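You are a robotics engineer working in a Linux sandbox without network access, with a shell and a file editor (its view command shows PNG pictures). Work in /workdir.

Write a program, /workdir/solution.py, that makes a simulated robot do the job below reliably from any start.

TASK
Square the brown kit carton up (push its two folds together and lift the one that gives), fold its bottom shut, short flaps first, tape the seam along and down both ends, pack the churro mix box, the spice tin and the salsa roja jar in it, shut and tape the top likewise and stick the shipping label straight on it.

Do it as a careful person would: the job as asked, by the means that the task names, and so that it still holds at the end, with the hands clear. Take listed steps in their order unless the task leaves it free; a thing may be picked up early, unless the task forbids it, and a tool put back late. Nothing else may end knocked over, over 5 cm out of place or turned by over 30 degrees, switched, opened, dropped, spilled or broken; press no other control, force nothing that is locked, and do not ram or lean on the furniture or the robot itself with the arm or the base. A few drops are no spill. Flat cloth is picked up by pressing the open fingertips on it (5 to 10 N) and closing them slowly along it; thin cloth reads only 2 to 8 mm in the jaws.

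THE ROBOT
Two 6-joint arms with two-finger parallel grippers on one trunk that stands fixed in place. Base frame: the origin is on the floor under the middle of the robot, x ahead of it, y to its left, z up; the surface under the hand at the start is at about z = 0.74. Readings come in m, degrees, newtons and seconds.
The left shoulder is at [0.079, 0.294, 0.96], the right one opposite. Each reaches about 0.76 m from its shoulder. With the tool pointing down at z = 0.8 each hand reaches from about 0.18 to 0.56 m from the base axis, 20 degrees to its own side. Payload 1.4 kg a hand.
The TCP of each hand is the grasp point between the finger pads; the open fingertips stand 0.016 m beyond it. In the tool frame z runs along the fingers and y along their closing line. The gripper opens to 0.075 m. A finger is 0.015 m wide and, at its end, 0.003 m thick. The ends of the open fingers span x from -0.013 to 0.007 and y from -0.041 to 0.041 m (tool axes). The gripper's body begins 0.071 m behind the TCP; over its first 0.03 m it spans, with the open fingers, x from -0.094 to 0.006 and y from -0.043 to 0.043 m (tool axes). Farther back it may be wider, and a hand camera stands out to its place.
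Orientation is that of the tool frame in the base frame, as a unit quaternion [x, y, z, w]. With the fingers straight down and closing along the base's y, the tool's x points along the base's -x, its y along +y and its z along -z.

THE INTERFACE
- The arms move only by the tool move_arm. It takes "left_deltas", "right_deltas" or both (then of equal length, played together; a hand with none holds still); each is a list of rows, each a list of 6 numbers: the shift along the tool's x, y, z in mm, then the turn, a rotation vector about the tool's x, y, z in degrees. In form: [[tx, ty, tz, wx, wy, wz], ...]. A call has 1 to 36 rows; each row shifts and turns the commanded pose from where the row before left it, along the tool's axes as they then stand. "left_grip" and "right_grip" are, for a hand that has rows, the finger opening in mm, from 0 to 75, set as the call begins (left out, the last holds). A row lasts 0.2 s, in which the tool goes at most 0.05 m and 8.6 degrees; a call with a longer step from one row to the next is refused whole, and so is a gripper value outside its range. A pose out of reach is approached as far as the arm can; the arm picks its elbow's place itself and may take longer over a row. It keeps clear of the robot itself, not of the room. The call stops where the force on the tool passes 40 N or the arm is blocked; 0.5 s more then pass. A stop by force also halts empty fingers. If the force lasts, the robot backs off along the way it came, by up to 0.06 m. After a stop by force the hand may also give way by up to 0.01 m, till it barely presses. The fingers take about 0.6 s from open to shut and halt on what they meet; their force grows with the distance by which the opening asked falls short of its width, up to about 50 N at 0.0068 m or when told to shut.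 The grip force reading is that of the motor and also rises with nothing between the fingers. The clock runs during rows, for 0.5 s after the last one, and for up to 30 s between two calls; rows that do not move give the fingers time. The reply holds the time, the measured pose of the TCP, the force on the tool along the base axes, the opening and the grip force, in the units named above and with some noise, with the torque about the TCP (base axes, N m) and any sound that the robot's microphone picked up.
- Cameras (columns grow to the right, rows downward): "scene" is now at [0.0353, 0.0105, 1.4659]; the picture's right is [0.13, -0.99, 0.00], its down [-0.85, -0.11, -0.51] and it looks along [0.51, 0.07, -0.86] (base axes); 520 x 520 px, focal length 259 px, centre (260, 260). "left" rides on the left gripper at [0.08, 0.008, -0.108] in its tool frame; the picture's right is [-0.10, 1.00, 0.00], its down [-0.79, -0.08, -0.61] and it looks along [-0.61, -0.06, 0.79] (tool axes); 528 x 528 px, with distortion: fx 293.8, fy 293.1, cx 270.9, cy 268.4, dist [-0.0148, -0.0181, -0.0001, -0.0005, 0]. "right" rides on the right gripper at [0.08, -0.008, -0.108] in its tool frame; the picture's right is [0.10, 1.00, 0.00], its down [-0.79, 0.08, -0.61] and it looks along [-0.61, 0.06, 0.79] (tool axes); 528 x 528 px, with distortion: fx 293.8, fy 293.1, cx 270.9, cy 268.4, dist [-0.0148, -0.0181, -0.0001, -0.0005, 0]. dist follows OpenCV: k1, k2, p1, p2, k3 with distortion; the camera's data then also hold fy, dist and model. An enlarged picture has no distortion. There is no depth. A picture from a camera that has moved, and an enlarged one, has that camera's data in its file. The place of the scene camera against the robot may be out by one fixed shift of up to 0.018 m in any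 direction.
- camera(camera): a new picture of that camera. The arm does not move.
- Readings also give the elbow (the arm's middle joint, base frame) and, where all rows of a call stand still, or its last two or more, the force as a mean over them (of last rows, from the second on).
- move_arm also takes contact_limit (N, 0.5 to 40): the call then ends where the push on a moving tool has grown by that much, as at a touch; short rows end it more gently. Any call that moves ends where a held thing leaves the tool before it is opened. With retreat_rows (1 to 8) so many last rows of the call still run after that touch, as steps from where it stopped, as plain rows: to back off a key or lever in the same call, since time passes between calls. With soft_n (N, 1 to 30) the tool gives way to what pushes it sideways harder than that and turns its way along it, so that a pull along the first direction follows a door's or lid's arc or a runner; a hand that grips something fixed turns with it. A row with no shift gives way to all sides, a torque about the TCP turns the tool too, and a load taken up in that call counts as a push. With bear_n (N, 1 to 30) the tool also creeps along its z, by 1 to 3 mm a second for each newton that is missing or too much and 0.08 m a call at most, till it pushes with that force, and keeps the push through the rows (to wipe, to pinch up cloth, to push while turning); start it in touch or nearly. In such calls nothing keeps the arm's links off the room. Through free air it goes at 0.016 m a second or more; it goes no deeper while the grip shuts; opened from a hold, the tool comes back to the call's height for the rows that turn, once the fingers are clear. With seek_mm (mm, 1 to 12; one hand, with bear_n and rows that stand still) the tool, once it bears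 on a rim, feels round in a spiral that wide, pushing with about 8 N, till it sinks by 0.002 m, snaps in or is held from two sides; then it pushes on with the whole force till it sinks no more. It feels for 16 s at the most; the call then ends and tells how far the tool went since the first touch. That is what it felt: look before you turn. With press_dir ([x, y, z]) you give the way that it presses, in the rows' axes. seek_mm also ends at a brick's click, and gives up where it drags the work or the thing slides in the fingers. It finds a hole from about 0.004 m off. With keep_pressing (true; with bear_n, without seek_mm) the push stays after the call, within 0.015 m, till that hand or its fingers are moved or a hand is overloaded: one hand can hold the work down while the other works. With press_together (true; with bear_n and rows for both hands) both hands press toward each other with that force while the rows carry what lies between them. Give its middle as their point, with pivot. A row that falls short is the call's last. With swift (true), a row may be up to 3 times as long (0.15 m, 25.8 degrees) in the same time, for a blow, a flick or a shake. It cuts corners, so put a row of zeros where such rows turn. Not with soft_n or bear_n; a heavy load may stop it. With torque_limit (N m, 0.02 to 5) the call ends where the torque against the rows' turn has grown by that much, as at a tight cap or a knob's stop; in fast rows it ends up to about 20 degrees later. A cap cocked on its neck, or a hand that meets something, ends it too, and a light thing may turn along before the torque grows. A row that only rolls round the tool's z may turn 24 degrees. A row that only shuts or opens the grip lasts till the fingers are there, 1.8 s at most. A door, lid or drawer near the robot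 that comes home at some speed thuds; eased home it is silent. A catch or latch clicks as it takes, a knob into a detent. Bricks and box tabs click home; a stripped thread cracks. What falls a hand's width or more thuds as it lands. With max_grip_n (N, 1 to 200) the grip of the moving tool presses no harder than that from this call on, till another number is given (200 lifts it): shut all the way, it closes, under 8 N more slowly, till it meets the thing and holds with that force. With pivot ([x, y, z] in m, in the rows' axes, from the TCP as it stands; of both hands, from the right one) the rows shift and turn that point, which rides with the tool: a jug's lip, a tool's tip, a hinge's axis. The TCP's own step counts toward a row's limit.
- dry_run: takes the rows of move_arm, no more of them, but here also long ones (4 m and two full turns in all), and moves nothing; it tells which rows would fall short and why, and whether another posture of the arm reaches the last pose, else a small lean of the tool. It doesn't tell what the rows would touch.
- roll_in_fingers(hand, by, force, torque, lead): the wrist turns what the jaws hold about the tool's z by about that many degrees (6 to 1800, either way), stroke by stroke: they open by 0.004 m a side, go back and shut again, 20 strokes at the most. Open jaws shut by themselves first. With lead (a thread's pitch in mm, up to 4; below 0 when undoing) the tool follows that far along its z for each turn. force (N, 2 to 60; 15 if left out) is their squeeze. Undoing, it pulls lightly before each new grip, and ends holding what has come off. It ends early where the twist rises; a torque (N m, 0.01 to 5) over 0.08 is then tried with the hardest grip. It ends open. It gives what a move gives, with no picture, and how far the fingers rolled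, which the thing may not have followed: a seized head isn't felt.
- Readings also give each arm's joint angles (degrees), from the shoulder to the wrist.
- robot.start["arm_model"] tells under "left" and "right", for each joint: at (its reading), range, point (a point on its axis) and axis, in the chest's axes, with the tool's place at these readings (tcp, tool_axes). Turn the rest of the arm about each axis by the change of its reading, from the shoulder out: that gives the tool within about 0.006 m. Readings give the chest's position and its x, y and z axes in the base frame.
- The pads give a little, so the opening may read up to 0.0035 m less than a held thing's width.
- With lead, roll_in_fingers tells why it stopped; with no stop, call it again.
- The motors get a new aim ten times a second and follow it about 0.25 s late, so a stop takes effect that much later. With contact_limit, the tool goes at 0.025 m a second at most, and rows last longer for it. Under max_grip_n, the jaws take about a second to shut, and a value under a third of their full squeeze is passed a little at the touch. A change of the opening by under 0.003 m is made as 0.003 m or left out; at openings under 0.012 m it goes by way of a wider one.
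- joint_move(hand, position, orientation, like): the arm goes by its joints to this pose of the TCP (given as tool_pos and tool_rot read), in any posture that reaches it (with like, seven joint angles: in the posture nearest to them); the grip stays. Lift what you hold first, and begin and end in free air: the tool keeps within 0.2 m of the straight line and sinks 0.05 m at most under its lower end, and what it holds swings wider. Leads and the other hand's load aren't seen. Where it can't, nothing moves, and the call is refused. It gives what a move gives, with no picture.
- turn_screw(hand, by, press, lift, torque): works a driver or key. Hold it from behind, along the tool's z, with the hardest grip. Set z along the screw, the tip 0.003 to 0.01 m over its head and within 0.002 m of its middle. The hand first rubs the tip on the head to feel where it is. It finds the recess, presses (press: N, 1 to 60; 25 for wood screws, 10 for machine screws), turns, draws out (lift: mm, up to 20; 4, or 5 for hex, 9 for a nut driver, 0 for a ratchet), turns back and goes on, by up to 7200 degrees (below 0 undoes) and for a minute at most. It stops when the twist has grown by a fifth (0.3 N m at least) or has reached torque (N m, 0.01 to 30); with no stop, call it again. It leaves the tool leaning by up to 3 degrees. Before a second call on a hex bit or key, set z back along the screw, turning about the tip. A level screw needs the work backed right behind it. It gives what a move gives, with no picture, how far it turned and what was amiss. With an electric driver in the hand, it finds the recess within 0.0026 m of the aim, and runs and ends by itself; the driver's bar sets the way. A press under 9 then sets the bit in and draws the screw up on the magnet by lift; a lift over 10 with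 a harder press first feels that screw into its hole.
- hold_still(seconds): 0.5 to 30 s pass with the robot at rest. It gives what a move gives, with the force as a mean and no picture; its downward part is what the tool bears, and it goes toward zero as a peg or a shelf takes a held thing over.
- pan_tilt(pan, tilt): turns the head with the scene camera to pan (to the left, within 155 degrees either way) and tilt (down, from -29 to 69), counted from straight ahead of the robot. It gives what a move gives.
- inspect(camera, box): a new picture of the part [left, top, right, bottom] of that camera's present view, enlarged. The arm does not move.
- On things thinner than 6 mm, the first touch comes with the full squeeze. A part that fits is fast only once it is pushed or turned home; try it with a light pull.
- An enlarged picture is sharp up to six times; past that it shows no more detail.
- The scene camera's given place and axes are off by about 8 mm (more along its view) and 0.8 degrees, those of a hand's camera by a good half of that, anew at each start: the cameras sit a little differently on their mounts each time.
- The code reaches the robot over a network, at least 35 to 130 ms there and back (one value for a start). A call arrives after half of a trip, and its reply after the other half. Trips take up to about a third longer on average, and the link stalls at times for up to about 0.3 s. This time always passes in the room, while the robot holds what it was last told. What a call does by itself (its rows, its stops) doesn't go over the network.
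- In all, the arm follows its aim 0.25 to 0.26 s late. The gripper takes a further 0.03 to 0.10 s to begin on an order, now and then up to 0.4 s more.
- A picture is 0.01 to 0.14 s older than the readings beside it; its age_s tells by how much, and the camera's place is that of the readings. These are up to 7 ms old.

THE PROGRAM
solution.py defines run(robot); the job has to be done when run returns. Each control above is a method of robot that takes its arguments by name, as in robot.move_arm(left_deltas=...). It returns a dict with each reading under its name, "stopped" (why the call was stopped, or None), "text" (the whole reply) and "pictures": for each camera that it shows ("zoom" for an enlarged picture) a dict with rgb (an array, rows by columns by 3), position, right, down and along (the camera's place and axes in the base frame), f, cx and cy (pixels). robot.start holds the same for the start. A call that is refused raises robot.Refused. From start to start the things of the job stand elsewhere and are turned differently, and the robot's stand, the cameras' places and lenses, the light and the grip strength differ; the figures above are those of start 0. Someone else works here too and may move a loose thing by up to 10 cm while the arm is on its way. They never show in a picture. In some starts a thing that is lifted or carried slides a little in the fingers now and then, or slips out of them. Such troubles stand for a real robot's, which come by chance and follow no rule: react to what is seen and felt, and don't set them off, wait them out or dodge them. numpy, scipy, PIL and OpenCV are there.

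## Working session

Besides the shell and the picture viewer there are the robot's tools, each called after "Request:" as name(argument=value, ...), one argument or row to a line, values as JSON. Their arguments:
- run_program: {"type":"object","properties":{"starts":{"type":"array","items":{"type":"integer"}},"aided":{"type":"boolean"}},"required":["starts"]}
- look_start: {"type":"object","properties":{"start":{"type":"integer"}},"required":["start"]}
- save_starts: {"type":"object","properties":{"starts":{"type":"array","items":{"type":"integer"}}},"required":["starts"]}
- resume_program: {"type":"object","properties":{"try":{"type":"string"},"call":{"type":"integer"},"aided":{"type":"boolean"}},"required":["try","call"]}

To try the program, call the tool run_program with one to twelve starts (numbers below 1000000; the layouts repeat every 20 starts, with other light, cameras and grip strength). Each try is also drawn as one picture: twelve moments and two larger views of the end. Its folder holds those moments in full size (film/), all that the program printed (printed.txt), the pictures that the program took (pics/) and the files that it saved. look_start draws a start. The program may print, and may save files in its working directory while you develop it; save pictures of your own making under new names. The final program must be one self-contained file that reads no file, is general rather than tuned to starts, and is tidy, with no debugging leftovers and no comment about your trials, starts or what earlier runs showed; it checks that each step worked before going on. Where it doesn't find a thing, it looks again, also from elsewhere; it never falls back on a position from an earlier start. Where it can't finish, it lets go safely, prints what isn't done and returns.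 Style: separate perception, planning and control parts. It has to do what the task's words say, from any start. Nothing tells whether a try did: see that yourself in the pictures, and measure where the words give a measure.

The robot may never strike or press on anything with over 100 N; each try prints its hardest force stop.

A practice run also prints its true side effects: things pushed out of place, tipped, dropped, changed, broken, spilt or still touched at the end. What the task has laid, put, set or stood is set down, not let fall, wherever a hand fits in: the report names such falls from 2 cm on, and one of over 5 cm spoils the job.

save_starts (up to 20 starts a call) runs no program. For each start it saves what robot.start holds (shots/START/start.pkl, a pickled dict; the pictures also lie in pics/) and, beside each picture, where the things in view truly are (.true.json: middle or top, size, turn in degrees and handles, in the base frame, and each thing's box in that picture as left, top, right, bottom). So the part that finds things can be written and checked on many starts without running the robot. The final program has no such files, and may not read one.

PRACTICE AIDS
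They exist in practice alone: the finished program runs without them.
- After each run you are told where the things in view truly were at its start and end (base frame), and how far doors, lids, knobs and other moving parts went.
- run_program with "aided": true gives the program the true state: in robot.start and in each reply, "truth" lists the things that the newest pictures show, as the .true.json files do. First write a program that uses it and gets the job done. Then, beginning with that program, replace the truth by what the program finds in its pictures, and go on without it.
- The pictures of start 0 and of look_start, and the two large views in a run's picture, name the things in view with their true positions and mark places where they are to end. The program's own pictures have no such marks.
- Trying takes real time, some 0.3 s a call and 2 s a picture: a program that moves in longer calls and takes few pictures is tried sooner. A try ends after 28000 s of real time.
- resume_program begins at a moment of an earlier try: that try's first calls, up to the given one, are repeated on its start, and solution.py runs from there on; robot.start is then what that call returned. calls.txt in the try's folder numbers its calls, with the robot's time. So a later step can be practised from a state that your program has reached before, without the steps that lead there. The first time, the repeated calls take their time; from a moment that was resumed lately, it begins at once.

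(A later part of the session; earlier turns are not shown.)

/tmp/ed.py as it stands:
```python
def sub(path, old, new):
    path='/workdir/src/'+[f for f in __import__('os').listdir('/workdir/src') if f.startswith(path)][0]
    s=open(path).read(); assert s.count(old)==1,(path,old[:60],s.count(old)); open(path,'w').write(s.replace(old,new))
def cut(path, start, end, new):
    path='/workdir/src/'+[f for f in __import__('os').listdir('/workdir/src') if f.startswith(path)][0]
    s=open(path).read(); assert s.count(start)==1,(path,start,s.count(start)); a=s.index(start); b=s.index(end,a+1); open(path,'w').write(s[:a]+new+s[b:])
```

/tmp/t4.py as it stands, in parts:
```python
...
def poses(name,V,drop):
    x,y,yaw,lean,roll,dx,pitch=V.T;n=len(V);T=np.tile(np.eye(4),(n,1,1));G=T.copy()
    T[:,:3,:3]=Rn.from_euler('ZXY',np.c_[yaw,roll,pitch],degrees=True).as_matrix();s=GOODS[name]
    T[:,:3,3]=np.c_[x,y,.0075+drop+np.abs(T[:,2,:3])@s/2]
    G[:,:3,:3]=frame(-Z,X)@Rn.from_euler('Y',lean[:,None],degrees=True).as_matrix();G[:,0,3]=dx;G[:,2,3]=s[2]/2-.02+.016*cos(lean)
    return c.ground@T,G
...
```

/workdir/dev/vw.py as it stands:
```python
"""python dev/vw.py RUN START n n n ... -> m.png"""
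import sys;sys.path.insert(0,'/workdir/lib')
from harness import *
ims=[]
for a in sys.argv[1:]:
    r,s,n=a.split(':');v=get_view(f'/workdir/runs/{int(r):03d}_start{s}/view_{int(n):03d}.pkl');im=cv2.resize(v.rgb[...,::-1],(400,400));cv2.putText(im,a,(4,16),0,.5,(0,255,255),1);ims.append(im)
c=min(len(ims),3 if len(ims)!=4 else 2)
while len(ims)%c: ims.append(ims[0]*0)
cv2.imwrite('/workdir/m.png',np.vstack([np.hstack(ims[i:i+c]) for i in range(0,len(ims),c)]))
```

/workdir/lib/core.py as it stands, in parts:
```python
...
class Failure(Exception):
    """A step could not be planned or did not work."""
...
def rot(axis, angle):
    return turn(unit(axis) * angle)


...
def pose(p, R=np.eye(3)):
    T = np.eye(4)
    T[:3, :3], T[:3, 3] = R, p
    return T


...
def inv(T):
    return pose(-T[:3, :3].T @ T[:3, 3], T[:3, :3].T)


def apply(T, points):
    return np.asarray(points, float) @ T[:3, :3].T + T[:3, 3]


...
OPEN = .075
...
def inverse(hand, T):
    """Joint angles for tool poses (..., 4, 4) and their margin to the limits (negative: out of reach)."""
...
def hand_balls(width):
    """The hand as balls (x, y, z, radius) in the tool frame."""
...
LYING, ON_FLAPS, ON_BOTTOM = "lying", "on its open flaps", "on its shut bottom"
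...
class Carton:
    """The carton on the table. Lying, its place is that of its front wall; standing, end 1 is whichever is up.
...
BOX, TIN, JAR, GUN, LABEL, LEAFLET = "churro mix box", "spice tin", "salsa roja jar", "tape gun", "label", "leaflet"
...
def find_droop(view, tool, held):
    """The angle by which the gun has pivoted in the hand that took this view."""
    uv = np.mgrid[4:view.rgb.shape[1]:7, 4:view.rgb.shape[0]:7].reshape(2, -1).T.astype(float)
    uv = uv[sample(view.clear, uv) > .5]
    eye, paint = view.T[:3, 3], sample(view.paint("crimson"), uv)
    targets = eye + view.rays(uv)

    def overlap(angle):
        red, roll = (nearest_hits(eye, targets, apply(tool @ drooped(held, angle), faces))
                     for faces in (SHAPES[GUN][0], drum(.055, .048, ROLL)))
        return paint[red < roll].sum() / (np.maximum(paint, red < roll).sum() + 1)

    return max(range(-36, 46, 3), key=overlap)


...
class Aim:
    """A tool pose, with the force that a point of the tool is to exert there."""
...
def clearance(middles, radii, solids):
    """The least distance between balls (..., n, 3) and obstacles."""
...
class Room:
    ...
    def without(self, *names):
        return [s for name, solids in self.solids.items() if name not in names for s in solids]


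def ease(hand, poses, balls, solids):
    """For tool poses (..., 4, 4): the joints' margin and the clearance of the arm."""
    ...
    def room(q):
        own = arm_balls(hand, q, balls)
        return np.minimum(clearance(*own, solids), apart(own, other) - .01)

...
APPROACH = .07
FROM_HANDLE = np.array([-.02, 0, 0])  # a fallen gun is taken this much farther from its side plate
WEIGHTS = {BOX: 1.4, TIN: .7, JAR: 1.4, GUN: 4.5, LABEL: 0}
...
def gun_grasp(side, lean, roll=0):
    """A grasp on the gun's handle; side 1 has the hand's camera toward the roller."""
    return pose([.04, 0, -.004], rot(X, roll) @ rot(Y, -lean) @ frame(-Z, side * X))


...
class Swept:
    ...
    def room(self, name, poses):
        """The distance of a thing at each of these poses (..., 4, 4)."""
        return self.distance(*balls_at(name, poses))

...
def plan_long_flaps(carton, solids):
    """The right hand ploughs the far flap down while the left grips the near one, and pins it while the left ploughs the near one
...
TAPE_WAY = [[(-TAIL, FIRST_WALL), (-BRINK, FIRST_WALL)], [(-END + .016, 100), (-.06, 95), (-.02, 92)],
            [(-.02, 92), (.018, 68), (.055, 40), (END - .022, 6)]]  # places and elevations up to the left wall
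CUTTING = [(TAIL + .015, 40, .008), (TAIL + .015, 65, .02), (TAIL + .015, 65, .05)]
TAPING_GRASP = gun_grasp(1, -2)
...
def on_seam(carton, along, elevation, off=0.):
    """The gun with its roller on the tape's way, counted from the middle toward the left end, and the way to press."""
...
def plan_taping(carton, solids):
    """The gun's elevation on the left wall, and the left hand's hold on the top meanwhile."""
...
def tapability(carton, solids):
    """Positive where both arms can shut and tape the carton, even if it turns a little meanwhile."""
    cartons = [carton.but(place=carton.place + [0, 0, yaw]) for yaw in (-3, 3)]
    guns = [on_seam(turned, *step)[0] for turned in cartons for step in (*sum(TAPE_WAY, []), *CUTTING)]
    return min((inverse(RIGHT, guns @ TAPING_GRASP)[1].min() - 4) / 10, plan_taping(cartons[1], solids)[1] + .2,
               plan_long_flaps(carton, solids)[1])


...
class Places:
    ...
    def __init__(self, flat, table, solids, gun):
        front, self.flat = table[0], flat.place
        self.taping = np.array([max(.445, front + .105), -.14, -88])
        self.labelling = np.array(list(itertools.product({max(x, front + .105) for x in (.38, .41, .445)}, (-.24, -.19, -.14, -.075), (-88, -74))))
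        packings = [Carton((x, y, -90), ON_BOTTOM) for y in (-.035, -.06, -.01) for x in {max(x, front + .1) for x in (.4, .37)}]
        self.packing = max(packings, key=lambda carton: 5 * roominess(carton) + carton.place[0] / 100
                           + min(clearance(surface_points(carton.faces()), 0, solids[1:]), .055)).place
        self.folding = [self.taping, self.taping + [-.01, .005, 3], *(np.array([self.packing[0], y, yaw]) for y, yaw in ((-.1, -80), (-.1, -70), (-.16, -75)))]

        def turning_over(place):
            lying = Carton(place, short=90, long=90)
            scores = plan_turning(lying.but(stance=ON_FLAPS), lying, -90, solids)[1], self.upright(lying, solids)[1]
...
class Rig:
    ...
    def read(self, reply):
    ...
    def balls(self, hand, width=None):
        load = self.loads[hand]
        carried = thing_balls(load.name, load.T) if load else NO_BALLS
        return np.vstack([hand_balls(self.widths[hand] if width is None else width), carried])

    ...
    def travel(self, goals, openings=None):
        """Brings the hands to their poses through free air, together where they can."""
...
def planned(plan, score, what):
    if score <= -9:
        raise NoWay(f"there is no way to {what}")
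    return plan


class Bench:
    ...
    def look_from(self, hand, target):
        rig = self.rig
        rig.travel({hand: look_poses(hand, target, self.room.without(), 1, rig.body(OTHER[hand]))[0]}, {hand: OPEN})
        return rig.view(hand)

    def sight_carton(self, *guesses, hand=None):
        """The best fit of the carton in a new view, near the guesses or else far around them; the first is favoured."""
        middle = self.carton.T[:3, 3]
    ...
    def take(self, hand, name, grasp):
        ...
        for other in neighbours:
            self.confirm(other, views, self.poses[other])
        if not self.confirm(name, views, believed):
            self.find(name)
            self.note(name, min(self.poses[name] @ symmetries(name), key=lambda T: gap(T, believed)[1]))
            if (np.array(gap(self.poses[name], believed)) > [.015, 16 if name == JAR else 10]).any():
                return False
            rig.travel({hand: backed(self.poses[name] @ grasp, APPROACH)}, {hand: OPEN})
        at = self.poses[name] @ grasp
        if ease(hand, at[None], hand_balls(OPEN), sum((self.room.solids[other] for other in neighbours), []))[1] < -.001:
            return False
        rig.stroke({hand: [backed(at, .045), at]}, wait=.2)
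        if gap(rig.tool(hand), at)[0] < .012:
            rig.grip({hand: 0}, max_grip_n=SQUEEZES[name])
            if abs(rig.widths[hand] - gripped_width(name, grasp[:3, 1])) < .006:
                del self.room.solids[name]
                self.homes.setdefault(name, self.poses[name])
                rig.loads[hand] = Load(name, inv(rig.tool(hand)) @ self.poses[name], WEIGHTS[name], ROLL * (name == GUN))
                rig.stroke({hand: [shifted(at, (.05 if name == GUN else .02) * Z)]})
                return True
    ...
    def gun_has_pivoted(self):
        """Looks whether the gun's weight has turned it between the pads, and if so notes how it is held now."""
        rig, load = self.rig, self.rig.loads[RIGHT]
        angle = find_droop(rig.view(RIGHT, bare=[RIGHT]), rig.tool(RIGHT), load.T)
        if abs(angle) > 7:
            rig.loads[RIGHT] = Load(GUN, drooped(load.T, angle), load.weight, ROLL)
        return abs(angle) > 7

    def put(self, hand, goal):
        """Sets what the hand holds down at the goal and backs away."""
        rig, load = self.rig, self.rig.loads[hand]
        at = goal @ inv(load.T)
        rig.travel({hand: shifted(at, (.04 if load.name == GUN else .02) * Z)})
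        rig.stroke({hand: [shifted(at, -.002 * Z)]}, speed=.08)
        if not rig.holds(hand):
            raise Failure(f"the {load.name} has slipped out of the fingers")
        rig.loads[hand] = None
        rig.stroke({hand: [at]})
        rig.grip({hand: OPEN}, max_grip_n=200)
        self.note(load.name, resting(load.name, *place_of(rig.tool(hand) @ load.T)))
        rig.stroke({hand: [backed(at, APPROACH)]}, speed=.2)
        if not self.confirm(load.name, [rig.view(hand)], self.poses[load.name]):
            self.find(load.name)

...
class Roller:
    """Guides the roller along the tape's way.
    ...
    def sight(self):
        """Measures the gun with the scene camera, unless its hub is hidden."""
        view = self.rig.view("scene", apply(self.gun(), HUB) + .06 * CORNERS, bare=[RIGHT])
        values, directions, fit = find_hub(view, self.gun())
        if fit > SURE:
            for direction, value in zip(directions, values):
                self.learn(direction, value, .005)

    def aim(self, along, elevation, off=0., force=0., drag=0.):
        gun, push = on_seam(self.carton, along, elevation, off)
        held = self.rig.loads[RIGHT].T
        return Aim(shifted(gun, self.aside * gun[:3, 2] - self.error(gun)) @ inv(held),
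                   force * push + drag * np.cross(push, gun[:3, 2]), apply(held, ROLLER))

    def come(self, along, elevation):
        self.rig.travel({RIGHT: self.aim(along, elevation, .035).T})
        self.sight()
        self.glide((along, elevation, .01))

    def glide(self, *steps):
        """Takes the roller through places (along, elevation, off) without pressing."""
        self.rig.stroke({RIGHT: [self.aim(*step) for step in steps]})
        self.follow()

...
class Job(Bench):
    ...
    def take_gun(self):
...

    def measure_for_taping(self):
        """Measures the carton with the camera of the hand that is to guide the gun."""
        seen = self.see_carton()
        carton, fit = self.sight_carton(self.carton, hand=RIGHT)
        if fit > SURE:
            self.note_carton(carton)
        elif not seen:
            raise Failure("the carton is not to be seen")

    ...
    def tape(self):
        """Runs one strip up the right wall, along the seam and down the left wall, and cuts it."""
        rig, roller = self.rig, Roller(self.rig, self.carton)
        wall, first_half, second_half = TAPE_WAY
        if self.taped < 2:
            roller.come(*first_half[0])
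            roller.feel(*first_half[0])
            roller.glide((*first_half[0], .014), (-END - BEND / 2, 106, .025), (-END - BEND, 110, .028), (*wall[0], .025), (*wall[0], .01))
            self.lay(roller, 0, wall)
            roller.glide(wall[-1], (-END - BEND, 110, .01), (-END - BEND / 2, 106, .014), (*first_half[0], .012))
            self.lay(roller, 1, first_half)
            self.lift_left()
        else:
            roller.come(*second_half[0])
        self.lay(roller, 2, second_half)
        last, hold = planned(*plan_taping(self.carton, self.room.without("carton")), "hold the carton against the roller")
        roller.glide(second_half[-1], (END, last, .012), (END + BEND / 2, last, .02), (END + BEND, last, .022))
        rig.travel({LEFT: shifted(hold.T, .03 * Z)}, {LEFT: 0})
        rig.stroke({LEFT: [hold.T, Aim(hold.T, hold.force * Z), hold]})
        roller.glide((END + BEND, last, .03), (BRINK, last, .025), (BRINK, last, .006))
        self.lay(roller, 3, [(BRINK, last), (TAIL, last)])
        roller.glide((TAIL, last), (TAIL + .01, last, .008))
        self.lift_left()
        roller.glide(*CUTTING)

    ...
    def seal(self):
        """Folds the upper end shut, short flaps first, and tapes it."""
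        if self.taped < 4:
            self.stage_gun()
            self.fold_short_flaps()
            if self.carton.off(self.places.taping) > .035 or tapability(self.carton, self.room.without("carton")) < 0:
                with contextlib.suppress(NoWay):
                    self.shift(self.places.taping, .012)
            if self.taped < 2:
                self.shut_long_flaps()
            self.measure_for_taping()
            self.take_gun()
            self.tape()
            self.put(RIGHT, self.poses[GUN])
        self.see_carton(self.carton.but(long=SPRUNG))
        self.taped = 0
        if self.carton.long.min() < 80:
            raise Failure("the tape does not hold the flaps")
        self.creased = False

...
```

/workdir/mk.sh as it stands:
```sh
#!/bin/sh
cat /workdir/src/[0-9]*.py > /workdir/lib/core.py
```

```bash
cd /workdir; for s in 5 14 2 9; do echo == $s; grep -vE "confirm|see " runs/064_start$s/log.txt | cut -c1-170 | tail -24; done
```

```text
== 5
[19 18s] DONE 0 finding the things
[30 62s] FAIL take_gun/stage_gun/move_gun/carry the tape gun could not be picked up
Traceback (most recent call last):
  File "/workdir/lib/core.py", line 3111, in take_gun
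    self.stage_gun()
    ~~~~~~~~~~~~~~^^
  File "/workdir/lib/core.py", line 2793, in stage_gun
    self.move_gun(Swept(cartons=[self.carton, Carton(self.places.taping, ON_FLAPS)]))
    ~~~~~~~~~~~~~^^^^^^^^^^^^^^^^^^^^^^^^^^^^^^^^^^^^^^^^^^^^^^^^^^^^^^^^^^^^^^^^^^^^
  File "/workdir/lib/core.py", line 2788, in move_gun
    self.carry(GUN, choose, [RIGHT])
    ~~~~~~~~~~^^^^^^^^^^^^^^^^^^^^^^
  File "/workdir/lib/core.py", line 2543, in carry
    raise Failure(f"the {name} could not be picked up")
core.Failure: the tape gun could not be picked up
[30 62s] end
== 14
[47 93s] grip40 est 3 true 0.5 h [-36 5 -2] w21.8 tilt 2
[50 94s] grip34 est 3 true 0.5 h [-36 5 -2] w21.8 tilt 2
[53 96s] grip29 est 3 true 0.5 h [-37 5 -2] w21.8 tilt 2
[56 98s] grip25 est 6 true 5.4 h [-36 5 -4] w22.1 tilt 6
[59 100s] grip21 est 36 true 32.8 h [-27 5 -17] w21.8 tilt 34
[61 101s] pivoted True
[63 101s] after est 0 true 32.6 h [-27 5 -17] w21.8 tilt 34
[69 110s] [[0.464, -0.622, 0.769], 30.0, 0]
  !stopped move_arm stopped in row 3 (right hand): the held thing left the tool; the commanded pose is now the measured one
[74 116s] FAIL take/stroke/drive/halt stopped in row 3 (right hand): the held thing left the tool; the commanded pose is now the measured one
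Traceback (most recent call last):
  File "/workdir/lib/core.py", line 2121, in drive
    self.send(commands, openings, **options)
    ~~~~~~~~~^^^^^^^^^^^^^^^^^^^^^^^^^^^^^^^
  File "/workdir/lib/harness.py", line 77, in logged
    try: send(rig,commands,*a,**k)
         ~~~~^^^^^^^^^^^^^^^^^^^^^
  File "/workdir/lib/core.py", line 2101, in send
    self.halt()
    ~~~~~~~~~^^
  File "/workdir/lib/core.py", line 2105, in halt
    raise Stopped(self.reply["stopped"])
core.Stopped: stopped in row 3 (right hand): the held thing left the tool; the commanded pose is now the measured one
[74 116s] end
== 2
[21 20s] DONE 0 finding the things
[40 74s] lifted est 3 true -1.0 h [-34 3 -2] w21.8 tilt 0
[43 76s] high est 0 true -1.5 h [-35 2 -2] w21.8 tilt 1
[46 78s] grip40 est 3 true 0.3 h [-34 3 -2] w21.9 tilt 2
[49 79s] grip34 est 3 true 0.3 h [-34 3 -2] w21.9 tilt 2
[52 81s] grip29 est 3 true 2.2 h [-35 2 -3] w21.9 tilt 4
[55 83s] grip25 est 39 true 32.9 h [-24 3 -16] w21.9 tilt 34
[57 84s] pivoted True
[59 84s] after est 0 true 32.5 h [-25 3 -16] w21.8 tilt 34
[65 92s] [[0.462, -0.618, 0.769], 40.0, 0]
[83 115s] again est 3 true -0.9 h [-34 1 -1] w21.8 tilt 0
[86 121s] upright est 3 true 1.0 h [-44 2 -13] w21.8 tilt 94
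[92 131s] end
== 9
[21 22s] DONE 0 finding the things
[28 58s] lifted est 3 true -0.9 h [-33 1 -5] w21.8 tilt 1
[31 60s] high est 3 true -0.8 h [-33 1 -5] w21.8 tilt 1
[34 62s] grip40 est 3 true -1.4 h [-33 2 -5] w21.8 tilt 1
[37 64s] grip34 est 39 true 27.3 h [-23 1 -18] w21.9 tilt 29
[39 65s] pivoted True
[41 65s] after est 0 true 27.5 h [-24 1 -18] w21.8 tilt 29
[47 74s] [[0.474, -0.625, 0.769], 33.0, 0]
[67 96s] again est 3 true -1.1 h [-30 1 1] w21.8 tilt 0
[70 102s] upright est 0 true -0.9 h [-34 -1 -0] w21.8 tilt 92
[76 112s] end
```

```bash
cd /workdir; cut -c1-170 runs/064_start5/log.txt | head -20; cat runs/064_start5/calls.txt | tail -12 | tr '\n' ';'; grep -E "confirm tape|lifted|high" runs/064_start{14,2,9}/log.txt | cut -c1-150; python dev/vw.py 64:9:27 64:9:36 64:14:58 64:2:54
```

```text
[19 18s]  confirm churr True [546 11 -88] [-2 -1 -1]
[19 18s]  confirm spice True [462 17 -85] [-2 -1 -1]
[19 18s]  confirm salsa True [494 111 -99] [-1 -1 -0]
[19 18s]  confirm tape  True [547 -679 1] [-8 3 1]
[19 18s]  confirm label True [704 2 -63] [-3 -3 -0]
[19 18s] DONE 0 finding the things
[22 55s]  confirm tape  True [560 -687 0] [5 -5 0]
[24 56s]  confirm tape  False [560 -687 0] [5 -5 0]
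[28 58s]  confirm tape  found [546 -679 -0] [-9 3 -0]
[30 62s]  confirm tape  True [561 -685 1] [6 -3 1]
[30 62s] FAIL take_gun/stage_gun/move_gun/carry the tape gun could not be picked up
Traceback (most recent call last):
  File "/workdir/lib/core.py", line 3111, in take_gun
    self.stage_gun()
    ~~~~~~~~~~~~~~^^
  File "/workdir/lib/core.py", line 2793, in stage_gun
    self.move_gun(Swept(cartons=[self.carton, Carton(self.places.taping, ON_FLAPS)]))
    ~~~~~~~~~~~~~^^^^^^^^^^^^^^^^^^^^^^^^^^^^^^^^^^^^^^^^^^^^^^^^^^^^^^^^^^^^^^^^^^^^
  File "/workdir/lib/core.py", line 2788, in move_gun
    self.carry(GUN, choose, [RIGHT])
19 18.5 s camera;20 51.6 s move_arm;21 54.8 s move_arm;22 54.8 s camera;23 56.1 s move_arm;24 56.1 s camera;25 58.2 s move_arm;26 58.3 s inspect;27 58.4 s inspect;28 58.5 s inspect;29 62.3 s move_arm;30 62.4 s camera;runs/064_start14/log.txt:[19 19s]  confirm tape  True [415 -634 -7] [-11 8 1]
runs/064_start14/log.txt:[25 70s]  confirm tape  True [418 -636 -7] [-8 6 1]
runs/064_start14/log.txt:[34 81s]  confirm tape  True [385 -680 29] [-3 6 0]
runs/064_start14/log.txt:[36 85s]  confirm tape  True [378 -685 29] [-10 1 0]
runs/064_start14/log.txt:[41 89s] lifted est 3 true -0.1 h [-35 6 -3] w21.8 tilt 1
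runs/064_start14/log.txt:[44 91s] high est 3 true -0.7 h [-36 5 -1] w21.8 tilt 1
runs/064_start14/log.txt:[69 110s]  confirm tape  True [384 -683 30] [-7 1 0]
runs/064_start14/log.txt:[71 112s]  confirm tape  True [382 -683 30] [-9 1 0]
runs/064_start2/log.txt:[21 20s]  confirm tape  True [432 -621 11] [-8 3 1]
runs/064_start2/log.txt:[24 55s]  confirm tape  True [436 -626 12] [-4 -2 2]
runs/064_start2/log.txt:[33 66s]  confirm tape  True [386 -687 30] [2 2 1]
runs/064_start2/log.txt:[35 70s]  confirm tape  True [375 -691 30] [-9 -2 1]
runs/064_start2/log.txt:[40 74s] lifted est 3 true -1.0 h [-34 3 -2] w21.8 tilt 0
runs/064_start2/log.txt:[43 76s] high est 0 true -1.5 h [-35 2 -2] w21.8 tilt 1
runs/064_start2/log.txt:[65 92s]  confirm tape  True [396 -694 41] [-5 -2 1]
runs/064_start2/log.txt:[67 97s]  confirm tape  True [402 -691 42] [1 1 2]
runs/064_start2/log.txt:[76 107s]  confirm tape  True [383 -689 29] [-2 -1 2]
runs/064_start2/log.txt:[78 111s]  confirm tape  True [375 -690 28] [-10 -2 1]
runs/064_start2/log.txt:[92 131s]  confirm tape  True [374 -688 28] [-10 -1 1]
runs/064_start9/log.txt:[21 22s]  confirm tape  True [381 -685 23] [-8 -1 1]
runs/064_start9/log.txt:[23 54s]  confirm tape  True [378 -687 22] [-11 -3 -0]
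runs/064_start9/log.txt:[28 58s] lifted est 3 true -0.9 h [-33 1 -5] w21.8 tilt 1
runs/064_start9/log.txt:[31 60s] high est 3 true -0.8 h [-33 1 -5] w21.8 tilt 1
runs/064_start9/log.txt:[47 74s]  confirm tape  True [396 -694 34] [-9 -3 1]
runs/064_start9/log.txt:[51 80s]  confirm tape  True [395 -694 33] [-10 -3 0]
runs/064_start9/log.txt:[60 90s]  confirm tape  True [377 -694 30] [-10 -3 0]
runs/064_start9/log.txt:[62 92s]  confirm tape  True [375 -695 30] [-12 -4 -0]
runs/064_start9/log.txt:[76 112s]  confirm tape  True [376 -695 30] [-10 -3 0]
```

View /workdir/m.png

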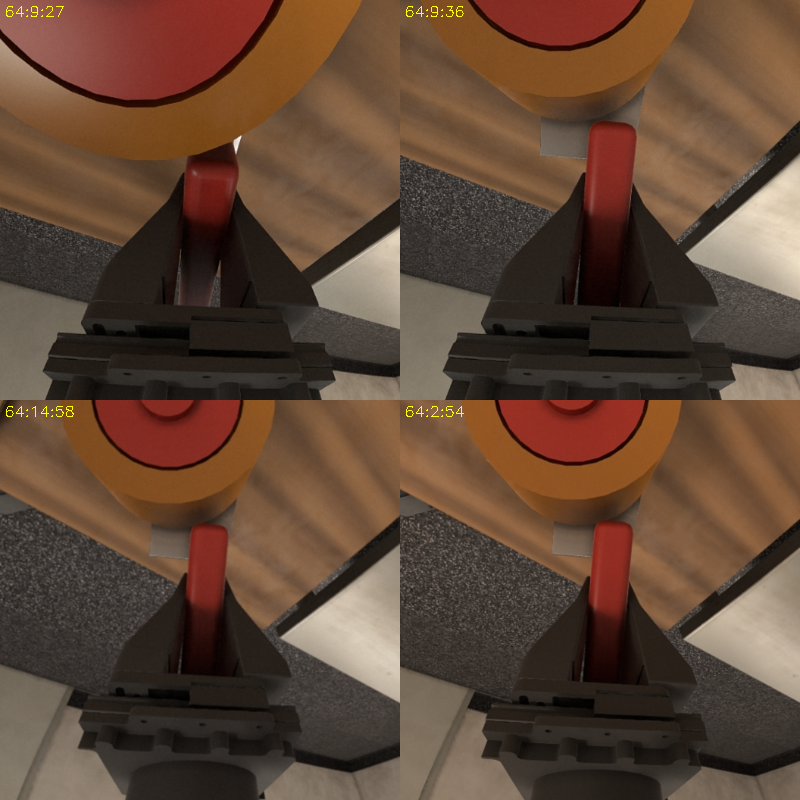

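```bash
cd /workdir; cat > /tmp/e2.py <<'E'
exec(open('/tmp/ed.py').read())
sub('35','''    return max(range(-36, 46, 3), key=overlap)''','''    return .85 * max(range(-42, 43, 3), key=overlap)''')
sub('70','''        at = self.poses[name] @ grasp
        if ease(hand, at[None], hand_balls(OPEN), sum((self.room.solids[other] for other in neighbours), []))[1] < -.001:
            return False
''','''        at, balls = self.poses[name] @ grasp, hand_balls(OPEN)
        if any(clearance(apply(at, balls[:, :3]), balls[:, 3], self.room.solids[other]) < -.001 for other in neighbours):
            return False
''')
sub('70','''        rig, load = self.rig, self.rig.loads[hand]
        at = goal @ inv(load.T)
''','''        rig = self.rig
        if rig.loads[hand].name == GUN:
            self.gun_has_pivoted()
        load = rig.loads[hand]
        at = goal @ inv(load.T)
''')
sub('75','''    def come(self, along, elevation):
        self.rig.travel({RIGHT: self.aim(along, elevation, .035).T})
        self.sight()
        self.glide((along, elevation, .01))

''','')
cut('80','''    def measure_for_taping(self):''','''        """Measures the carton with''','''    def bring_gun(self, place):
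        """Brings the roller just over a place on the tape's way; a gun that pivots meanwhile is taken anew."""
        for _ in range(3):
            self.take_gun()
            roller = Roller(self.rig, self.carton)
            self.rig.travel({RIGHT: roller.aim(*place, .035).T})
            if not self.gun_has_pivoted():
                roller.sight()
                roller.glide((*place, .01))
                return roller
            self.put(RIGHT, self.poses[GUN])
        raise Failure("the tape gun does not stay straight in the fingers")

    def measure_for_taping(self):
''')
sub('80','''        rig, roller = self.rig, Roller(self.rig, self.carton)
        wall, first_half, second_half = TAPE_WAY
        if self.taped < 2:
            roller.come(*first_half[0])
''','''        wall, first_half, second_half = TAPE_WAY
        rig, roller = self.rig, self.bring_gun((first_half if self.taped < 2 else second_half)[0])
        if self.taped < 2:
''')
sub('80','''        else:
            roller.come(*second_half[0])
''','')
sub('80','''            self.take_gun()
            self.tape()''','''            self.tape()''')
E
python /tmp/e2.py; ./mk.sh; cat > /tmp/t5.py <<'E'
import sys,pickle
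sys.path.insert(0,'/workdir/lib')
from harness import *
import core
job,_,_=pickle.load(open('runs/063_start5/ck_7.pkl','rb'))
solids=job.room.without('carton')
for gx in (.04,.046):
  core.TAPING_GRASP=pose([gx-.04,0,0])@gun_grasp(1,-2)
  for st in (ON_BOTTOM,ON_FLAPS):
    for x in (.445,.475):
      for y in (-.14,-.12):
        row=[]
        for yaw in (-100,-96,-92,-88,-84,-80):
            c=Carton((x,y,yaw),st,short=90,long=90,base=90 if st==ON_BOTTOM else 0)
            guns=[on_seam(c,*s)[0] for s in (*sum(TAPE_WAY,[]),*CUTTING)]
            p,s=plan_taping(c,solids)
            row.append('%4.0f/%5.2f/%2s'%(inverse(RIGHT,guns@core.TAPING_GRASP)[1].min(),s,p and p[0]))
        print(gx,st[:8],x,y,*row)
E
python /tmp/t5.py
```

```text
0.04 on its s 0.445 -0.14    4/-9.00/26    8/ 0.26/10    9/ 0.78/10   10/ 0.71/10   11/ 0.42/10   12/-1.21/18
0.04 on its s 0.445 -0.12    3/-9.00/None    7/-9.00/26    9/ 0.53/18    9/ 0.84/10   10/ 0.22/10   12/-1.23/18
0.04 on its s 0.475 -0.14    9/-9.00/None    9/-1.37/18   10/ 0.47/10   11/ 0.71/ 2   13/ 0.71/ 2   15/-0.00/ 2
0.04 on its s 0.475 -0.12   -7/-9.00/None    9/-9.00/None   10/ 0.21/18   11/ 0.86/10   13/ 0.80/10   14/ 0.43/10
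0.04 on its o 0.445 -0.14   14/-9.00/26   17/ 0.19/10   20/ 0.71/ 2   24/ 0.64/ 2   28/ 0.50/ 2   31/-0.21/ 2
0.04 on its o 0.445 -0.12   13/-9.00/None   16/-9.00/26   19/ 0.33/10   23/ 0.73/ 2   27/ 0.66/ 2   30/-0.05/ 2
0.04 on its o 0.475 -0.14   18/-9.00/None   22/-9.00/26   25/ 0.34/ 2   29/ 0.59/ 2   31/ 0.40/ 2   34/ 0.25/ 2
0.04 on its o 0.475 -0.12   -4/-9.00/None   20/-9.00/None   24/-9.00/26   28/ 0.71/ 2   30/ 0.63/ 2   33/ 0.38/ 2
0.046 on its s 0.445 -0.14    3/ 0.04/18    6/ 0.33/10    6/ 0.83/ 2    7/ 0.63/10    9/ 0.44/10   10/-1.23/18
0.046 on its s 0.445 -0.12    2/-9.00/None    6/ 0.25/18    6/ 0.86/10    7/ 0.85/10    8/ 0.29/10   10/-0.96/18
0.046 on its s 0.475 -0.14    6/-9.00/26    7/-1.40/18    8/ 0.42/10   10/ 0.71/ 2   11/ 0.71/ 2   13/ 0.08/ 2
0.046 on its s 0.475 -0.12    6/-9.00/None    7/-9.00/26    8/ 0.17/18    9/ 0.86/10   11/ 0.75/10   13/ 0.38/10
0.046 on its o 0.445 -0.14   13/-9.00/26   16/ 0.19/10   19/ 0.71/ 2   23/ 0.66/ 2   27/ 0.37/ 2   31/-0.12/ 2
0.046 on its o 0.445 -0.12   12/-9.00/None   15/-9.00/26   18/ 0.39/ 2   22/ 0.71/ 2   26/ 0.64/ 2   30/-0.00/ 2
0.046 on its o 0.475 -0.14   18/-9.00/None   21/-9.00/18   25/ 0.51/ 2   29/ 0.56/ 2   32/ 0.31/ 2   33/ 0.14/ 2
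0.046 on its o 0.475 -0.12    7/-9.00/None   20/-9.00/None   24/-9.00/18   27/ 0.74/ 2   31/ 0.53/ 2   33/ 0.27/ 2
```

```bash
cd /workdir; for f in runs/063_start*/log.txt runs/059_start*/log.txt; do grep -E "see (shut_long_flaps/expect|seal/measure)" $f | sed -E 's/.*see ([a-z_]+)\/[a-z_]+ [0-9.]+ on its (..) \[([-0-9 ]+)\].*err \[([-0-9 ]+)\].*/\1 \2 \3 \4/' | awk -v f=$(basename $(dirname $f)) '{x=$3-$6;y=$4-$7;w=$5-$8; if ($1=="shut_long_flaps") {a=x;b=y;c=w;p=1} else if (p) {printf "%s %s (%d %d %d)->(%+d %+d %+d) | ", f,$2,a,b,c,x-a,y-b,w-c; p=0}} END{print ""}'; done
```

```text
063_start10 op (428 -145 -90)->(-6 -2 -2) | 063_start10 sh (460 -133 -86)->(-17 -6 -2) | 
063_start13 op (450 -130 -88)->(-1 -1 -1) | 063_start13 sh (452 -129 -86)->(-2 +0 +0) | 
063_start20 op (435 -136 -87)->(-13 -2 -1) | 063_start20 op (434 -137 -89)->(-16 +0 -2) | 063_start20 op (448 -131 -85)->(-16 -1 -1) | 063_start20 sh (444 -134 -87)->(-6 +0 +0) | 

063_start24 op (450 -136 -88)->(-2 -4 -4) | 063_start24 sh (444 -135 -88)->(-3 -2 -2) | 

063_start32 op (453 -138 -88)->(-5 -1 -1) | 063_start32 sh (450 -137 -87)->(-1 -2 -2) | 
063_start35 op (458 -140 -88)->(-8 -4 -3) | 063_start35 sh (456 -144 -89)->(+1 -1 +0) | 
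063_start38 op (449 -130 -87)->(-13 -2 -2) | 063_start38 sh (455 -133 -87)->(-13 -5 -2) | 
063_start39 op (443 -139 -88)->(-12 -2 -2) | 063_start39 sh (448 -140 -87)->(-2 +1 +0) | 
063_start5 op (456 -132 -84)->(-11 -2 -1) | 063_start5 sh (481 -130 -94)->(-4 +0 -2) | 
063_start6 op (466 -136 -88)->(-11 -3 -2) | 063_start6 sh (464 -133 -88)->(-1 -1 +0) | 
059_start10 op (457 -137 -87)->(-4 -1 -1) | 059_start10 op (462 -145 -89)->(-11 +0 -1) | 059_start10 op (459 -152 -91)->(-11 +1 -1) | 059_start10 sh (462 -135 -95)->(+0 +1 +0) | 
059_start13 op (473 -123 -91)->(-4 +1 +0) | 059_start13 sh (450 -126 -87)->(-11 -6 -3) | 
059_start14 op (449 -140 -88)->(-11 -1 -1) | 059_start14 sh (453 -138 -87)->(-3 +0 +0) | 
059_start16 op (464 -140 -88)->(-9 -2 -2) | 059_start16 sh (461 -141 -88)->(-2 -2 -1) | 
059_start20 op (437 -135 -87)->(-9 -1 -1) | 

059_start27 op (446 -140 -88)->(-7 -3 -3) | 059_start27 sh (449 -138 -88)->(-2 +1 +0) | 
059_start31 op (462 -131 -87)->(-9 -4 -3) | 
059_start5 op (463 -123 -81)->(-6 -2 -1) | 059_start5 sh (470 -131 -87)->(-2 -2 +0) | 059_start5 sh (471 -137 -88)->(+0 +1 +0) | 
059_start6 op (465 -139 -88)->(+4 +0 +0) | 
059_start8 op (446 -134 -87)->(-7 -2 -2) | 059_start8 sh (446 -130 -87)->(-3 -2 +0) | 
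059_start9 op (449 -139 -88)->(-3 -6 -6) | 059_start9 sh (453 -135 -87)->(-4 -1 -2) | 
```

```bash
cd /workdir; cat > /tmp/e3.py <<'E'
exec(open('/tmp/ed.py').read())
sub('52','pose([.04, 0, -.004], rot(X, roll)','pose([.045, 0, -.004], rot(X, roll)')
sub('54','''for yaw in (-3, 3)]''','''for yaw in (-4, 2)]''')
sub('54','''    return min((inverse(RIGHT, guns @ TAPING_GRASP)[1].min() - 4) / 10, plan_taping(cartons[1], solids)[1] + .2,
               plan_long_flaps(carton, solids)[1])''','''    return min((inverse(RIGHT, guns @ TAPING_GRASP)[1].min() - 3) / 10, *(plan_taping(turned, solids)[1] + .2 for turned in cartons),
               plan_long_flaps(carton, solids)[1])''')
sub('58','-.14, -88])\n        self.labelling','-.14, -87])\n        self.labelling')
sub('80','''        wall, first_half, second_half = TAPE_WAY
''','''        (wall, first_half, second_half), lid = TAPE_WAY, self.carton.lid
        last, hold = planned(*plan_taping(self.carton, self.room.without("carton")), "hold the carton against the roller")
''')
sub('80','''        last, hold = planned(*plan_taping(self.carton, self.room.without("carton")), "hold the carton against the roller")
        roller.glide(second_half[-1]''','''        hold = Aim(self.carton.lid @ inv(lid) @ hold.T, hold.force)
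        roller.glide(second_half[-1]''')
sub('52','FROM_HANDLE = np.array([-.02, 0, 0])','FROM_HANDLE = np.array([-.025, 0, 0])')
E
python /tmp/e3.py; ./mk.sh; grep -n "def view\|def picture\|def camera\|GUN\|def render" lib/mock.py | head -30; cat dd
```

```text
27:        if s.held[h] and s.job.rig.loads[h]: q=q-give(h,q,apply(s.held[h][1],ROLL*(s.held[h][0]==GUN)),WEIGHTS[s.held[h][0]]*Z)
40:                        if w<.001 and np.linalg.norm(T[:3,3]-s.T[h][:3,3])<(.07 if nme==LABEL else .06 if nme==GUN else .045): s.held[h]=(nme,inv(s.T[h])@T);s.w[h]=0 if nme==LABEL else gripped_width(nme)
54:    def camera(s,camera):
79:            for k,c in enumerate(apply(P,SHAPES[n][0])): face(c,COLS.get(n) or (190,55,45),-.05*(n==LABEL or n==GUN and k>5))
80:            if n==GUN:
#!/bin/sh
# dry runs, two at a time; prints failures and totals
cd /workdir; ./build.sh ${SCRIPT:-dev/full.py}
printf '%s\n' "$@" | xargs -P2 -I{} sh -c 'timeout 400 python dry.py {} > /tmp/d{}.txt 2>&1'
for s in "$@"; do grep -E "${PAT:-^==|FAIL|Error|core.py|False \[|found}" /tmp/d$s.txt | cut -c1-170 | head -${N:-12}; done
```

```bash
cd /workdir; (N=6 ./dd 0 3 5 8 11 18 > /tmp/dd.out 2>&1 &) ; for s in 5 32 6 10 13 20 24 35 39 38; do echo "== $s"; grep -E " pack/drive| pack/grip|pack/settle" runs/063_start$s/trace.txt | sed -E 's/\|.*//; s/^([0-9]+) [0-9]+s [a-z_\/]+ L /\1 /' | awk '{printf "%s; ", $0} END{print ""}' | cut -c1-900; done; cat src/56_packing.py | sed -n 1,75p
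```

```text
== 5
259 lag[-1 -1 -1] F[-6 -9 -2] w51 ; 274 lag[1 8 7] F[1 2 4] w50 ; 
== 32
299 lag[1 1 1] F[-2 -2 -2] w51 ; 314 lag[5 7 10] F[1 1 5] w50 ; 329 lag[-2 -2 -5] F[4 2 -1] w54 ; 
== 6
295 lag[-2 0 -2] F[-2 -4 1] w50 ; 310 lag[0 -0 -2] F[1 2 1] w53 ; 
== 10
319 lag[-1 -1 -2] F[-2 -1 -1] w50 ; 
== 13
287 lag[1 -0 0] F[-1 -2 -1] w51 ; 316 lag[1 -0 0] F[-2 -1 -1] w53 ; 
== 20
364 lag[1 -1 -1] F[-8 -7 -2] w51 ; 390 lag[0 -1 -1] F[-1 -1 -0] w50 ; 405 lag[-1 0 -2] F[-7 -5 -1] w54 ; 
== 24
239 lag[1 -0 -1] F[-3 -2 -1] w51 ; 285 lag[1 -0 0] F[3 1 -0] w54 ; 
== 35
281 lag[-0 -1 -1] F[3 3 -1] w54 ; 
== 39
302 lag[1 -1 -2] F[4 2 -2] w54 ; 
== 38
404 lag[-1 2 2] F[-7 -8 -2] w52 ; 450 lag[-2 -1 -3] F[2 1 -2] w53 ; 


# ======================================================================================
# Planning: packing and labelling
# ======================================================================================

FLOOR = 2 * BOARD + .004  # the height at which goods are let go

# The least and the most x, y, yaw, roll and pitch at which each of the goods is let go, in the carton's plan.
# Only the tin is low enough to lie where the short flaps swing down.
SLOTS = {BOX: ((0, -.042, 178, 0, -4), (0, -.032, 182, 22, 6)),
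         TIN: ((.058, .03, 170, -22, -4), (.062, .04, 188, 0, 9)),
         JAR: ((-.018, .026, 150, -22, -6), (-.013, .04, 210, 0, 9))}


def improve(score, values, low, high, rounds=5, count=30):
    """A random search from each row of values on; gives the best values and their scores."""
    random = np.random.default_rng(0)
    for k in range(rounds):
        steps = random.normal(0, .4 * .6 ** k, (len(values), count, len(low))) * np.subtract(high, low)
        steps[:, 0] = 0
        trials = np.clip(values[:, None] + steps, low, high)
        scores = score(trials)
        values = trials[np.arange(len(values)), scores.argmax(1)]
    return values, scores.max(1)


def in_carton(carton, name, values, height):
    """Poses of one of the goods for values (..., 5) as in SLOTS, with its lowest edge at the height."""
    T = np.zeros(values.shape[:-1] + (4, 4))
    T[..., :3, :3] = Rotation.from_euler("ZXY", values[..., 2:].reshape(-1, 3), degrees=True).as_matrix().reshape(T[..., :3, :3].shape)
    T[..., :2, 3], T[..., 2, 3], T[..., 3, 3] = values[..., :2], height + np.abs(T[..., 2, :3]) @ GOODS[name] / 2, 1
    return carton.ground @ T


def resting_in(name, T):
    """Where in the carton's plan a thing comes to lie that is let go at the pose T."""
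    return planar(T[0, 3], T[1, 3] - .025 * T[1, 2], azimuth(T[:3, 0]), 2 * BOARD + GOODS[name][2] / 2)


def packing_room(carton, name, poses, grips, beside):
    """How much room the left hand and the thing have; touching other goods matters less than touching the carton."""
    faces = carton.faces()
    boards = sheets(np.concatenate([faces[:4], faces[5::2]]))
    q, margin = inverse(LEFT, poses @ grips)
    hand = arm_balls(LEFT, q, hand_balls(gripped_width(name) + .008))
    outline = np.unique(SHAPES[name][0].reshape(-1, 3).round(4), axis=0)
    thing = outline @ np.swapaxes(poses[..., :3, :3], -1, -2) + poses[..., None, :3, 3]
    soft = np.minimum(clearance(thing, 0, boards + beside), clearance(*hand, beside))
    return np.minimum(np.minimum(clearance(*hand, boards), soft + .005), (margin - 4) / 300)


def plan_packing_grasps(carton, name, beside):
    """The best grasps on one of the goods, and the room that each leaves in the carton."""
    reach = (GOODS[name][0] - GOODS[name][1]) / 2 * .95
    grips = np.array([pose([x, 0, GOODS[name][2] / 2 - .02 + .016 * cos(lean)], frame(-Z, X) @ rot(Y, lean))
                      for lean in range(-45, 10, 9) for x in sorted({-reach, 0, reach})])
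    low, high = SLOTS[name]
    rooms = improve(lambda v: packing_room(carton, name, in_carton(carton, name, v, FLOOR), grips[:, None], beside),
                    np.tile(np.mean(SLOTS[name], 0), (len(grips), 1)), low, high)[1]
    best = [k for k in np.argsort(-rooms)[:3 if name == JAR else 6] if rooms[k] > min(.004, rooms.max() - .002)]
    return grips[best], rooms[best]


def roominess(carton):
    return min(.006, *(plan_packing_grasps(carton, name, [])[1][0] for name in (BOX, JAR)))


def packing_picks(name, poses, grips, rooms, solids):
    """Scores (poses, symmetries, grips) for picking one of the goods up with each packing grasp."""
    turned = symmetries(name)[:, None] @ grips
    picks = handling(LEFT, poses, turned.reshape(-1, 4, 4), solids).reshape(len(poses), len(turned), -1)
    return graded(np.minimum(picks, .4), -100 * rooms)
```

```bash
cd /workdir; sed -n 75,122p src/56_packing.py; W=150 ./tt 063 5 266 278; W=150 ./tt 063 32 305 318; W=150 ./tt 063 13 295 305;  W=150 ./tt 063 24 262 274; ls runs/063_start32/view_3* runs/063_start5/view_2*| tr '\n' ' ' | sed 's/runs\/063_start//g'
```

```text
def plan_packing_way(carton, name, grip, beside):
    """Tool poses from the carton's floor up to above its flaps."""
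    low, high = np.array(SLOTS[name])
    values, way = np.mean(SLOTS[name], 0)[None], []
    for rise, play in ((0, 0), (.022, 1), (.05, 1), (.08, 1), (.115, 1), (.15, .5), (.19, 0)):
        def score(trials):
            room = packing_room(carton, name, in_carton(carton, name, trials, FLOOR + rise), grip, beside)
            return np.minimum(room, .025) - np.abs(trials - values[:, None]) @ [.02, .02, 2e-5, 2e-5, 2e-5]

        values = improve(score, values, low, high, count=50)[0]
        way.append(in_carton(carton, name, values[0], FLOOR + rise) @ grip)
        low, high = values[0] + play * np.outer([-1, 1], [.012, .014, 6, 9, 4])
    return np.array(way)


PINCH, PINCH_GAP, DROOP = np.array([0, -.041, 0]), .032, .003  # where the fingertips meet on the label's overhang
TAPPING = 7.


def plan_label(label, carton, solids):
    """The left hand's pinch, the label's pose in it and on the carton, the way to lay it and the right hand's taps on it."""
    boards = sheets(carton.faces())
    styles = np.array(list(itertools.product(range(-60, 61, 15), (-1, 1), (0, 10, 20, 30))))
    flat = np.array([placed(rot(Z, yaw) @ frame(Y, side * X), fingertip(), PINCH + .02 * sin(yaw) * X) for yaw, side, _ in styles])
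    pinches = flat @ np.array([about(fingertip(), X, -side * pitch) for _, side, pitch in styles])
    strokes = label @ np.stack([pinches @ pose(-.045 * Z), pinches, pose(.07 * Z) @ pinches], 1)
    merits = np.minimum(*(merit(LEFT, strokes, hand_balls(PINCH_GAP), *obstacles) for obstacles in ((solids, .005), (boards, .03))))
    picks = graded(merits, np.abs(styles) @ [.004, 0, .012])
    best = -9, None
    for side, tilt in itertools.product((-1, 1), (28, 35, 42)):
        spot = carton.lid @ planar(0, side * (FLANK - LABEL_SIZE[0] / 2 - .006), -90, BOARD)
        arc = [spot @ pose([0, ahead, up]) @ about(PINCH, X, -tilt) for ahead, up in ((.025, .11), (.025, .07), (.009, .04), (0, .011))]
        layings = np.array(arc) @ flat[:, None]
        scores = graded(np.minimum(merit(LEFT, layings, hand_balls(.008), solids + boards, .004), picks + 1), tilt / 100 - picks)
        k = scores.argmax()
        if scores[k] > best[0]:
            best = scores[k], (pinches[k], inv(flat[k]), spot, layings[k])
    if best[1] is None:
        return None, -9
    spot, laying = best[1][2:]
    styles = np.array(list(itertools.product((0, 15, 30, 45), (-1, 1))))
    axes = np.array([carton.lid[:3, :3] @ rot(Y, lean) @ frame(-Z, side * X) for lean, side in styles])
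    taps = at_tips(axes[:, None], apply(spot, [(0, y, 0) for y in np.linspace(.046, -.046, 5)]))
    merits = touching(RIGHT, approached(taps, .03 * Z), [boards], solids, .056)
    room = apart(arm_balls(RIGHT, inverse(RIGHT, taps[:, 0])[0], hand_balls(.04)), arm_balls(LEFT, inverse(LEFT, laying[-1])[0], hand_balls(0)))
    taps, score = pick(taps, np.minimum(merits, room / .03 - .3), styles[:, 0] / 150)
    return (*best[1], taps), min(best[0], score)
266 take/drive L lag[-2 1 3] F[-0 1 1] w75 | [539 -7 792] -90 90 c89 [1 1 1 -1]  
267 pick_for_packing/take/grip L lag[-1 -0 1] F[-1 0 1] w50 | [539 -7 792] -90 90 c89 [1 1 1 -1]  
268 take/drive L lag[-1 -2 -2] F[1 -0 -2] w50 | [539 -7 792] -90 90 c89 [1 1 1 -1]  
270 pack/travel/drive L lag[-1 -3 1] F[-1 -1 -2] w50 | [539 -7 792] -90 90 c89 [1 1 1 -1]  
272 pack/drive L lag[-1 -2 1] F[0 0 1] w50 | [539 -7 792] -90 90 c89 [1 1 1 -1]  
273 pack/drive L lag[2 5 20] F[-1 -1 3] w50 | [545 -16 792] -90 90 c89 [1 1 1 -4]  
274 attempt/pack/settle L lag[1 8 7] F[1 2 4] w50 | [544 -17 792] -90 90 c89 [1 1 1 -6]  
275 pack/drive L lag[1 -2 5] F[0 -0 0] w50 | [545 -13 792] -90 90 c89 [1 1 1 -6]  
276 attempt/pack/grip L lag[1 -1 6] F[0 -3 0] w61 | [545 -13 792] -90 90 c89 [1 1 1 -6]  
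277 pack/drive L lag[-1 -2 -2] F[-3 -4 -3] w61 | [544 -11 792] -90 90 c89 [1 1 -0 -2]  
278 take/travel/grip L lag[-1 -2 -2] F[-0 0 -0] w75 | [544 -11 792] -90 90 c89 [1 1 -0 -2]  
306 take/drive L lag[3 -1 1] F[1 -0 0] w75 | [451 -38 792] -90 90 c88 [1 0 -1 -1]  
307 pick_for_packing/take/grip L lag[3 -2 -1] F[-0 1 -0] w50 | [451 -38 792] -90 90 c88 [1 0 -1 -1]  
308 take/drive L lag[2 -2 -4] F[0 -1 -2] w50 | [451 -38 792] -90 90 c88 [1 0 -1 -1]  
310 pack/travel/drive L lag[-3 -0 -1] F[-6 -4 -4] w50 | [451 -38 792] -90 90 c88 [1 0 -1 -1]  
312 pack/drive L lag[-1 -0 3] F[-5 -2 -1] w50 | [451 -38 792] -90 90 c88 [1 0 -1 -1]  
313 pack/drive L lag[2 6 15] F[-1 -1 2] w50 | [454 -46 792] -91 90 c88 [1 0 -1 -3]  
314 attempt/pack/settle L lag[5 7 10] F[1 1 5] w50 | [458 -50 792] -92 90 c88 [1 0 -1 -3]  
315 pack/drive L lag[3 -1 3] F[-2 -2 0] w50 | [461 -47 792] -92 90 c88 [1 0 -1 -2]  
316 attempt/pack/grip L lag[4 2 6] F[-1 -0 1] w61 | [460 -47 792] -92 90 c88 [1 0 -1 -2]  
317 pack/drive L lag[1 0 -6] F[-4 -3 -3] w61 | [460 -45 792] -92 90 c88 [1 0 -1 -2]  
318 take/travel/grip L lag[0 1 -3] F[-0 -0 -0] w75 | [460 -45 792] -92 90 c88 [1 0 -1 -2]  
295 pick_for_packing/take/grip L lag[-1 -0 -0] F[-0 0 0] w50 | [482 -27 792] -89 90 c87 [1 -0 0 -2]  
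296 take/drive L lag[-2 -2 -2] F[-0 -0 -4] w50 | [482 -27 792] -89 90 c87 [1 -0 0 -2]  
298 pack/travel/drive L lag[-2 -0 0] F[-2 -0 -1] w50 | [482 -27 792] -89 90 c87 [1 -0 0 -2]  
300 pack/drive L lag[-1 0 2] F[0 0 1] w50 | [482 -27 792] -89 90 c87 [1 -0 0 -2]  
301 pack/drive L lag[-0 0 1] F[0 -0 0] w50 | [482 -27 792] -89 90 c87 [1 -0 0 -2]  
302 pack/drive L lag[1 -0 3] F[-4 -3 2] w50 | [482 -27 792] -89 90 c87 [1 -0 0 -2]  
303 attempt/pack/grip L lag[2 4 6] F[-1 -0 1] w61 | [482 -27 792] -89 90 c87 [1 -0 0 -2]  
304 pack/drive L lag[0 1 -5] F[0 -0 -2] w61 | [482 -27 792] -89 90 c87 [1 -0 0 -2]  
305 take/travel/grip L lag[-0 1 -4] F[1 2 -1] w75 | [482 -27 792] -89 90 c87 [1 -0 0 -2]  
262 take/drive L lag[1 -3 -3] F[-2 3 -4] w54 | [479 -40 792] -91 90 c87 [-0 -0 -0 -1]  
264 pack/travel/drive L lag[0 0 0] F[0 -1 -1] w40 | [479 -40 792] -91 90 c87 [-0 -0 -0 -1]  ROW 5 (left hand): the held thing left the tool
265 let_go/back_off/grip L lag[-0 -0 -0] F[-0 -0 1] w55 | [479 -40 792] -91 90 c87 [-0 -0 -0 -1]  
266 relax/drive L lag[0 0 0] F[1 0 0] w55 R lag[0 0 0] F[0 1 0] w70 | [479 -40 792] -91 90 c87 [-0 -0 -0 -1]  
267 rest/travel/drive L lag[-4 4 -2] F[1 -1 -2] w55 | [479 -40 792] -91 90 c87 [-0 -0 -0 -1]  
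272 look_from/travel/grip L lag[-3 4 -1] F[-0 -0 -0] w75 | [479 -40 792] -91 90 c87 [-0 -0 -0 -1]  
273 look_from/travel/drive L lag[1 -2 0] F[-3 1 2] w75 | [479 -40 792] -91 90 c87 [-0 -0 -0 -1]  
32/view_305.pkl 32/view_309.pkl 32/view_311.pkl 32/view_320.pkl 32/view_324.pkl 32/view_326.pkl 32/view_336.pkl 32/view_343.pkl 32/view_345.pkl 32/view_352.pkl 32/view_355.pkl 32/view_369.pkl 32/view_371.pkl 32/view_384.pkl 32/view_386.pkl 32/view_398.pkl 5/view_229.pkl 5/view_230.pkl 5/view_231.pkl 5/view_234.pkl 5/view_238.pkl 5/view_241.pkl 5/view_247.pkl 5/view_250.pkl 5/view_254.pkl 5/view_256.pkl 5/view_265.pkl 5/view_269.pkl 5/view_271.pkl 5/view_280.pkl 5/view_284.pkl 5/view_286.pkl 5/view_295.pkl 
```

```bash
cd /workdir; sleep 420; cat /tmp/dd.out
```

```text
(no output)
```

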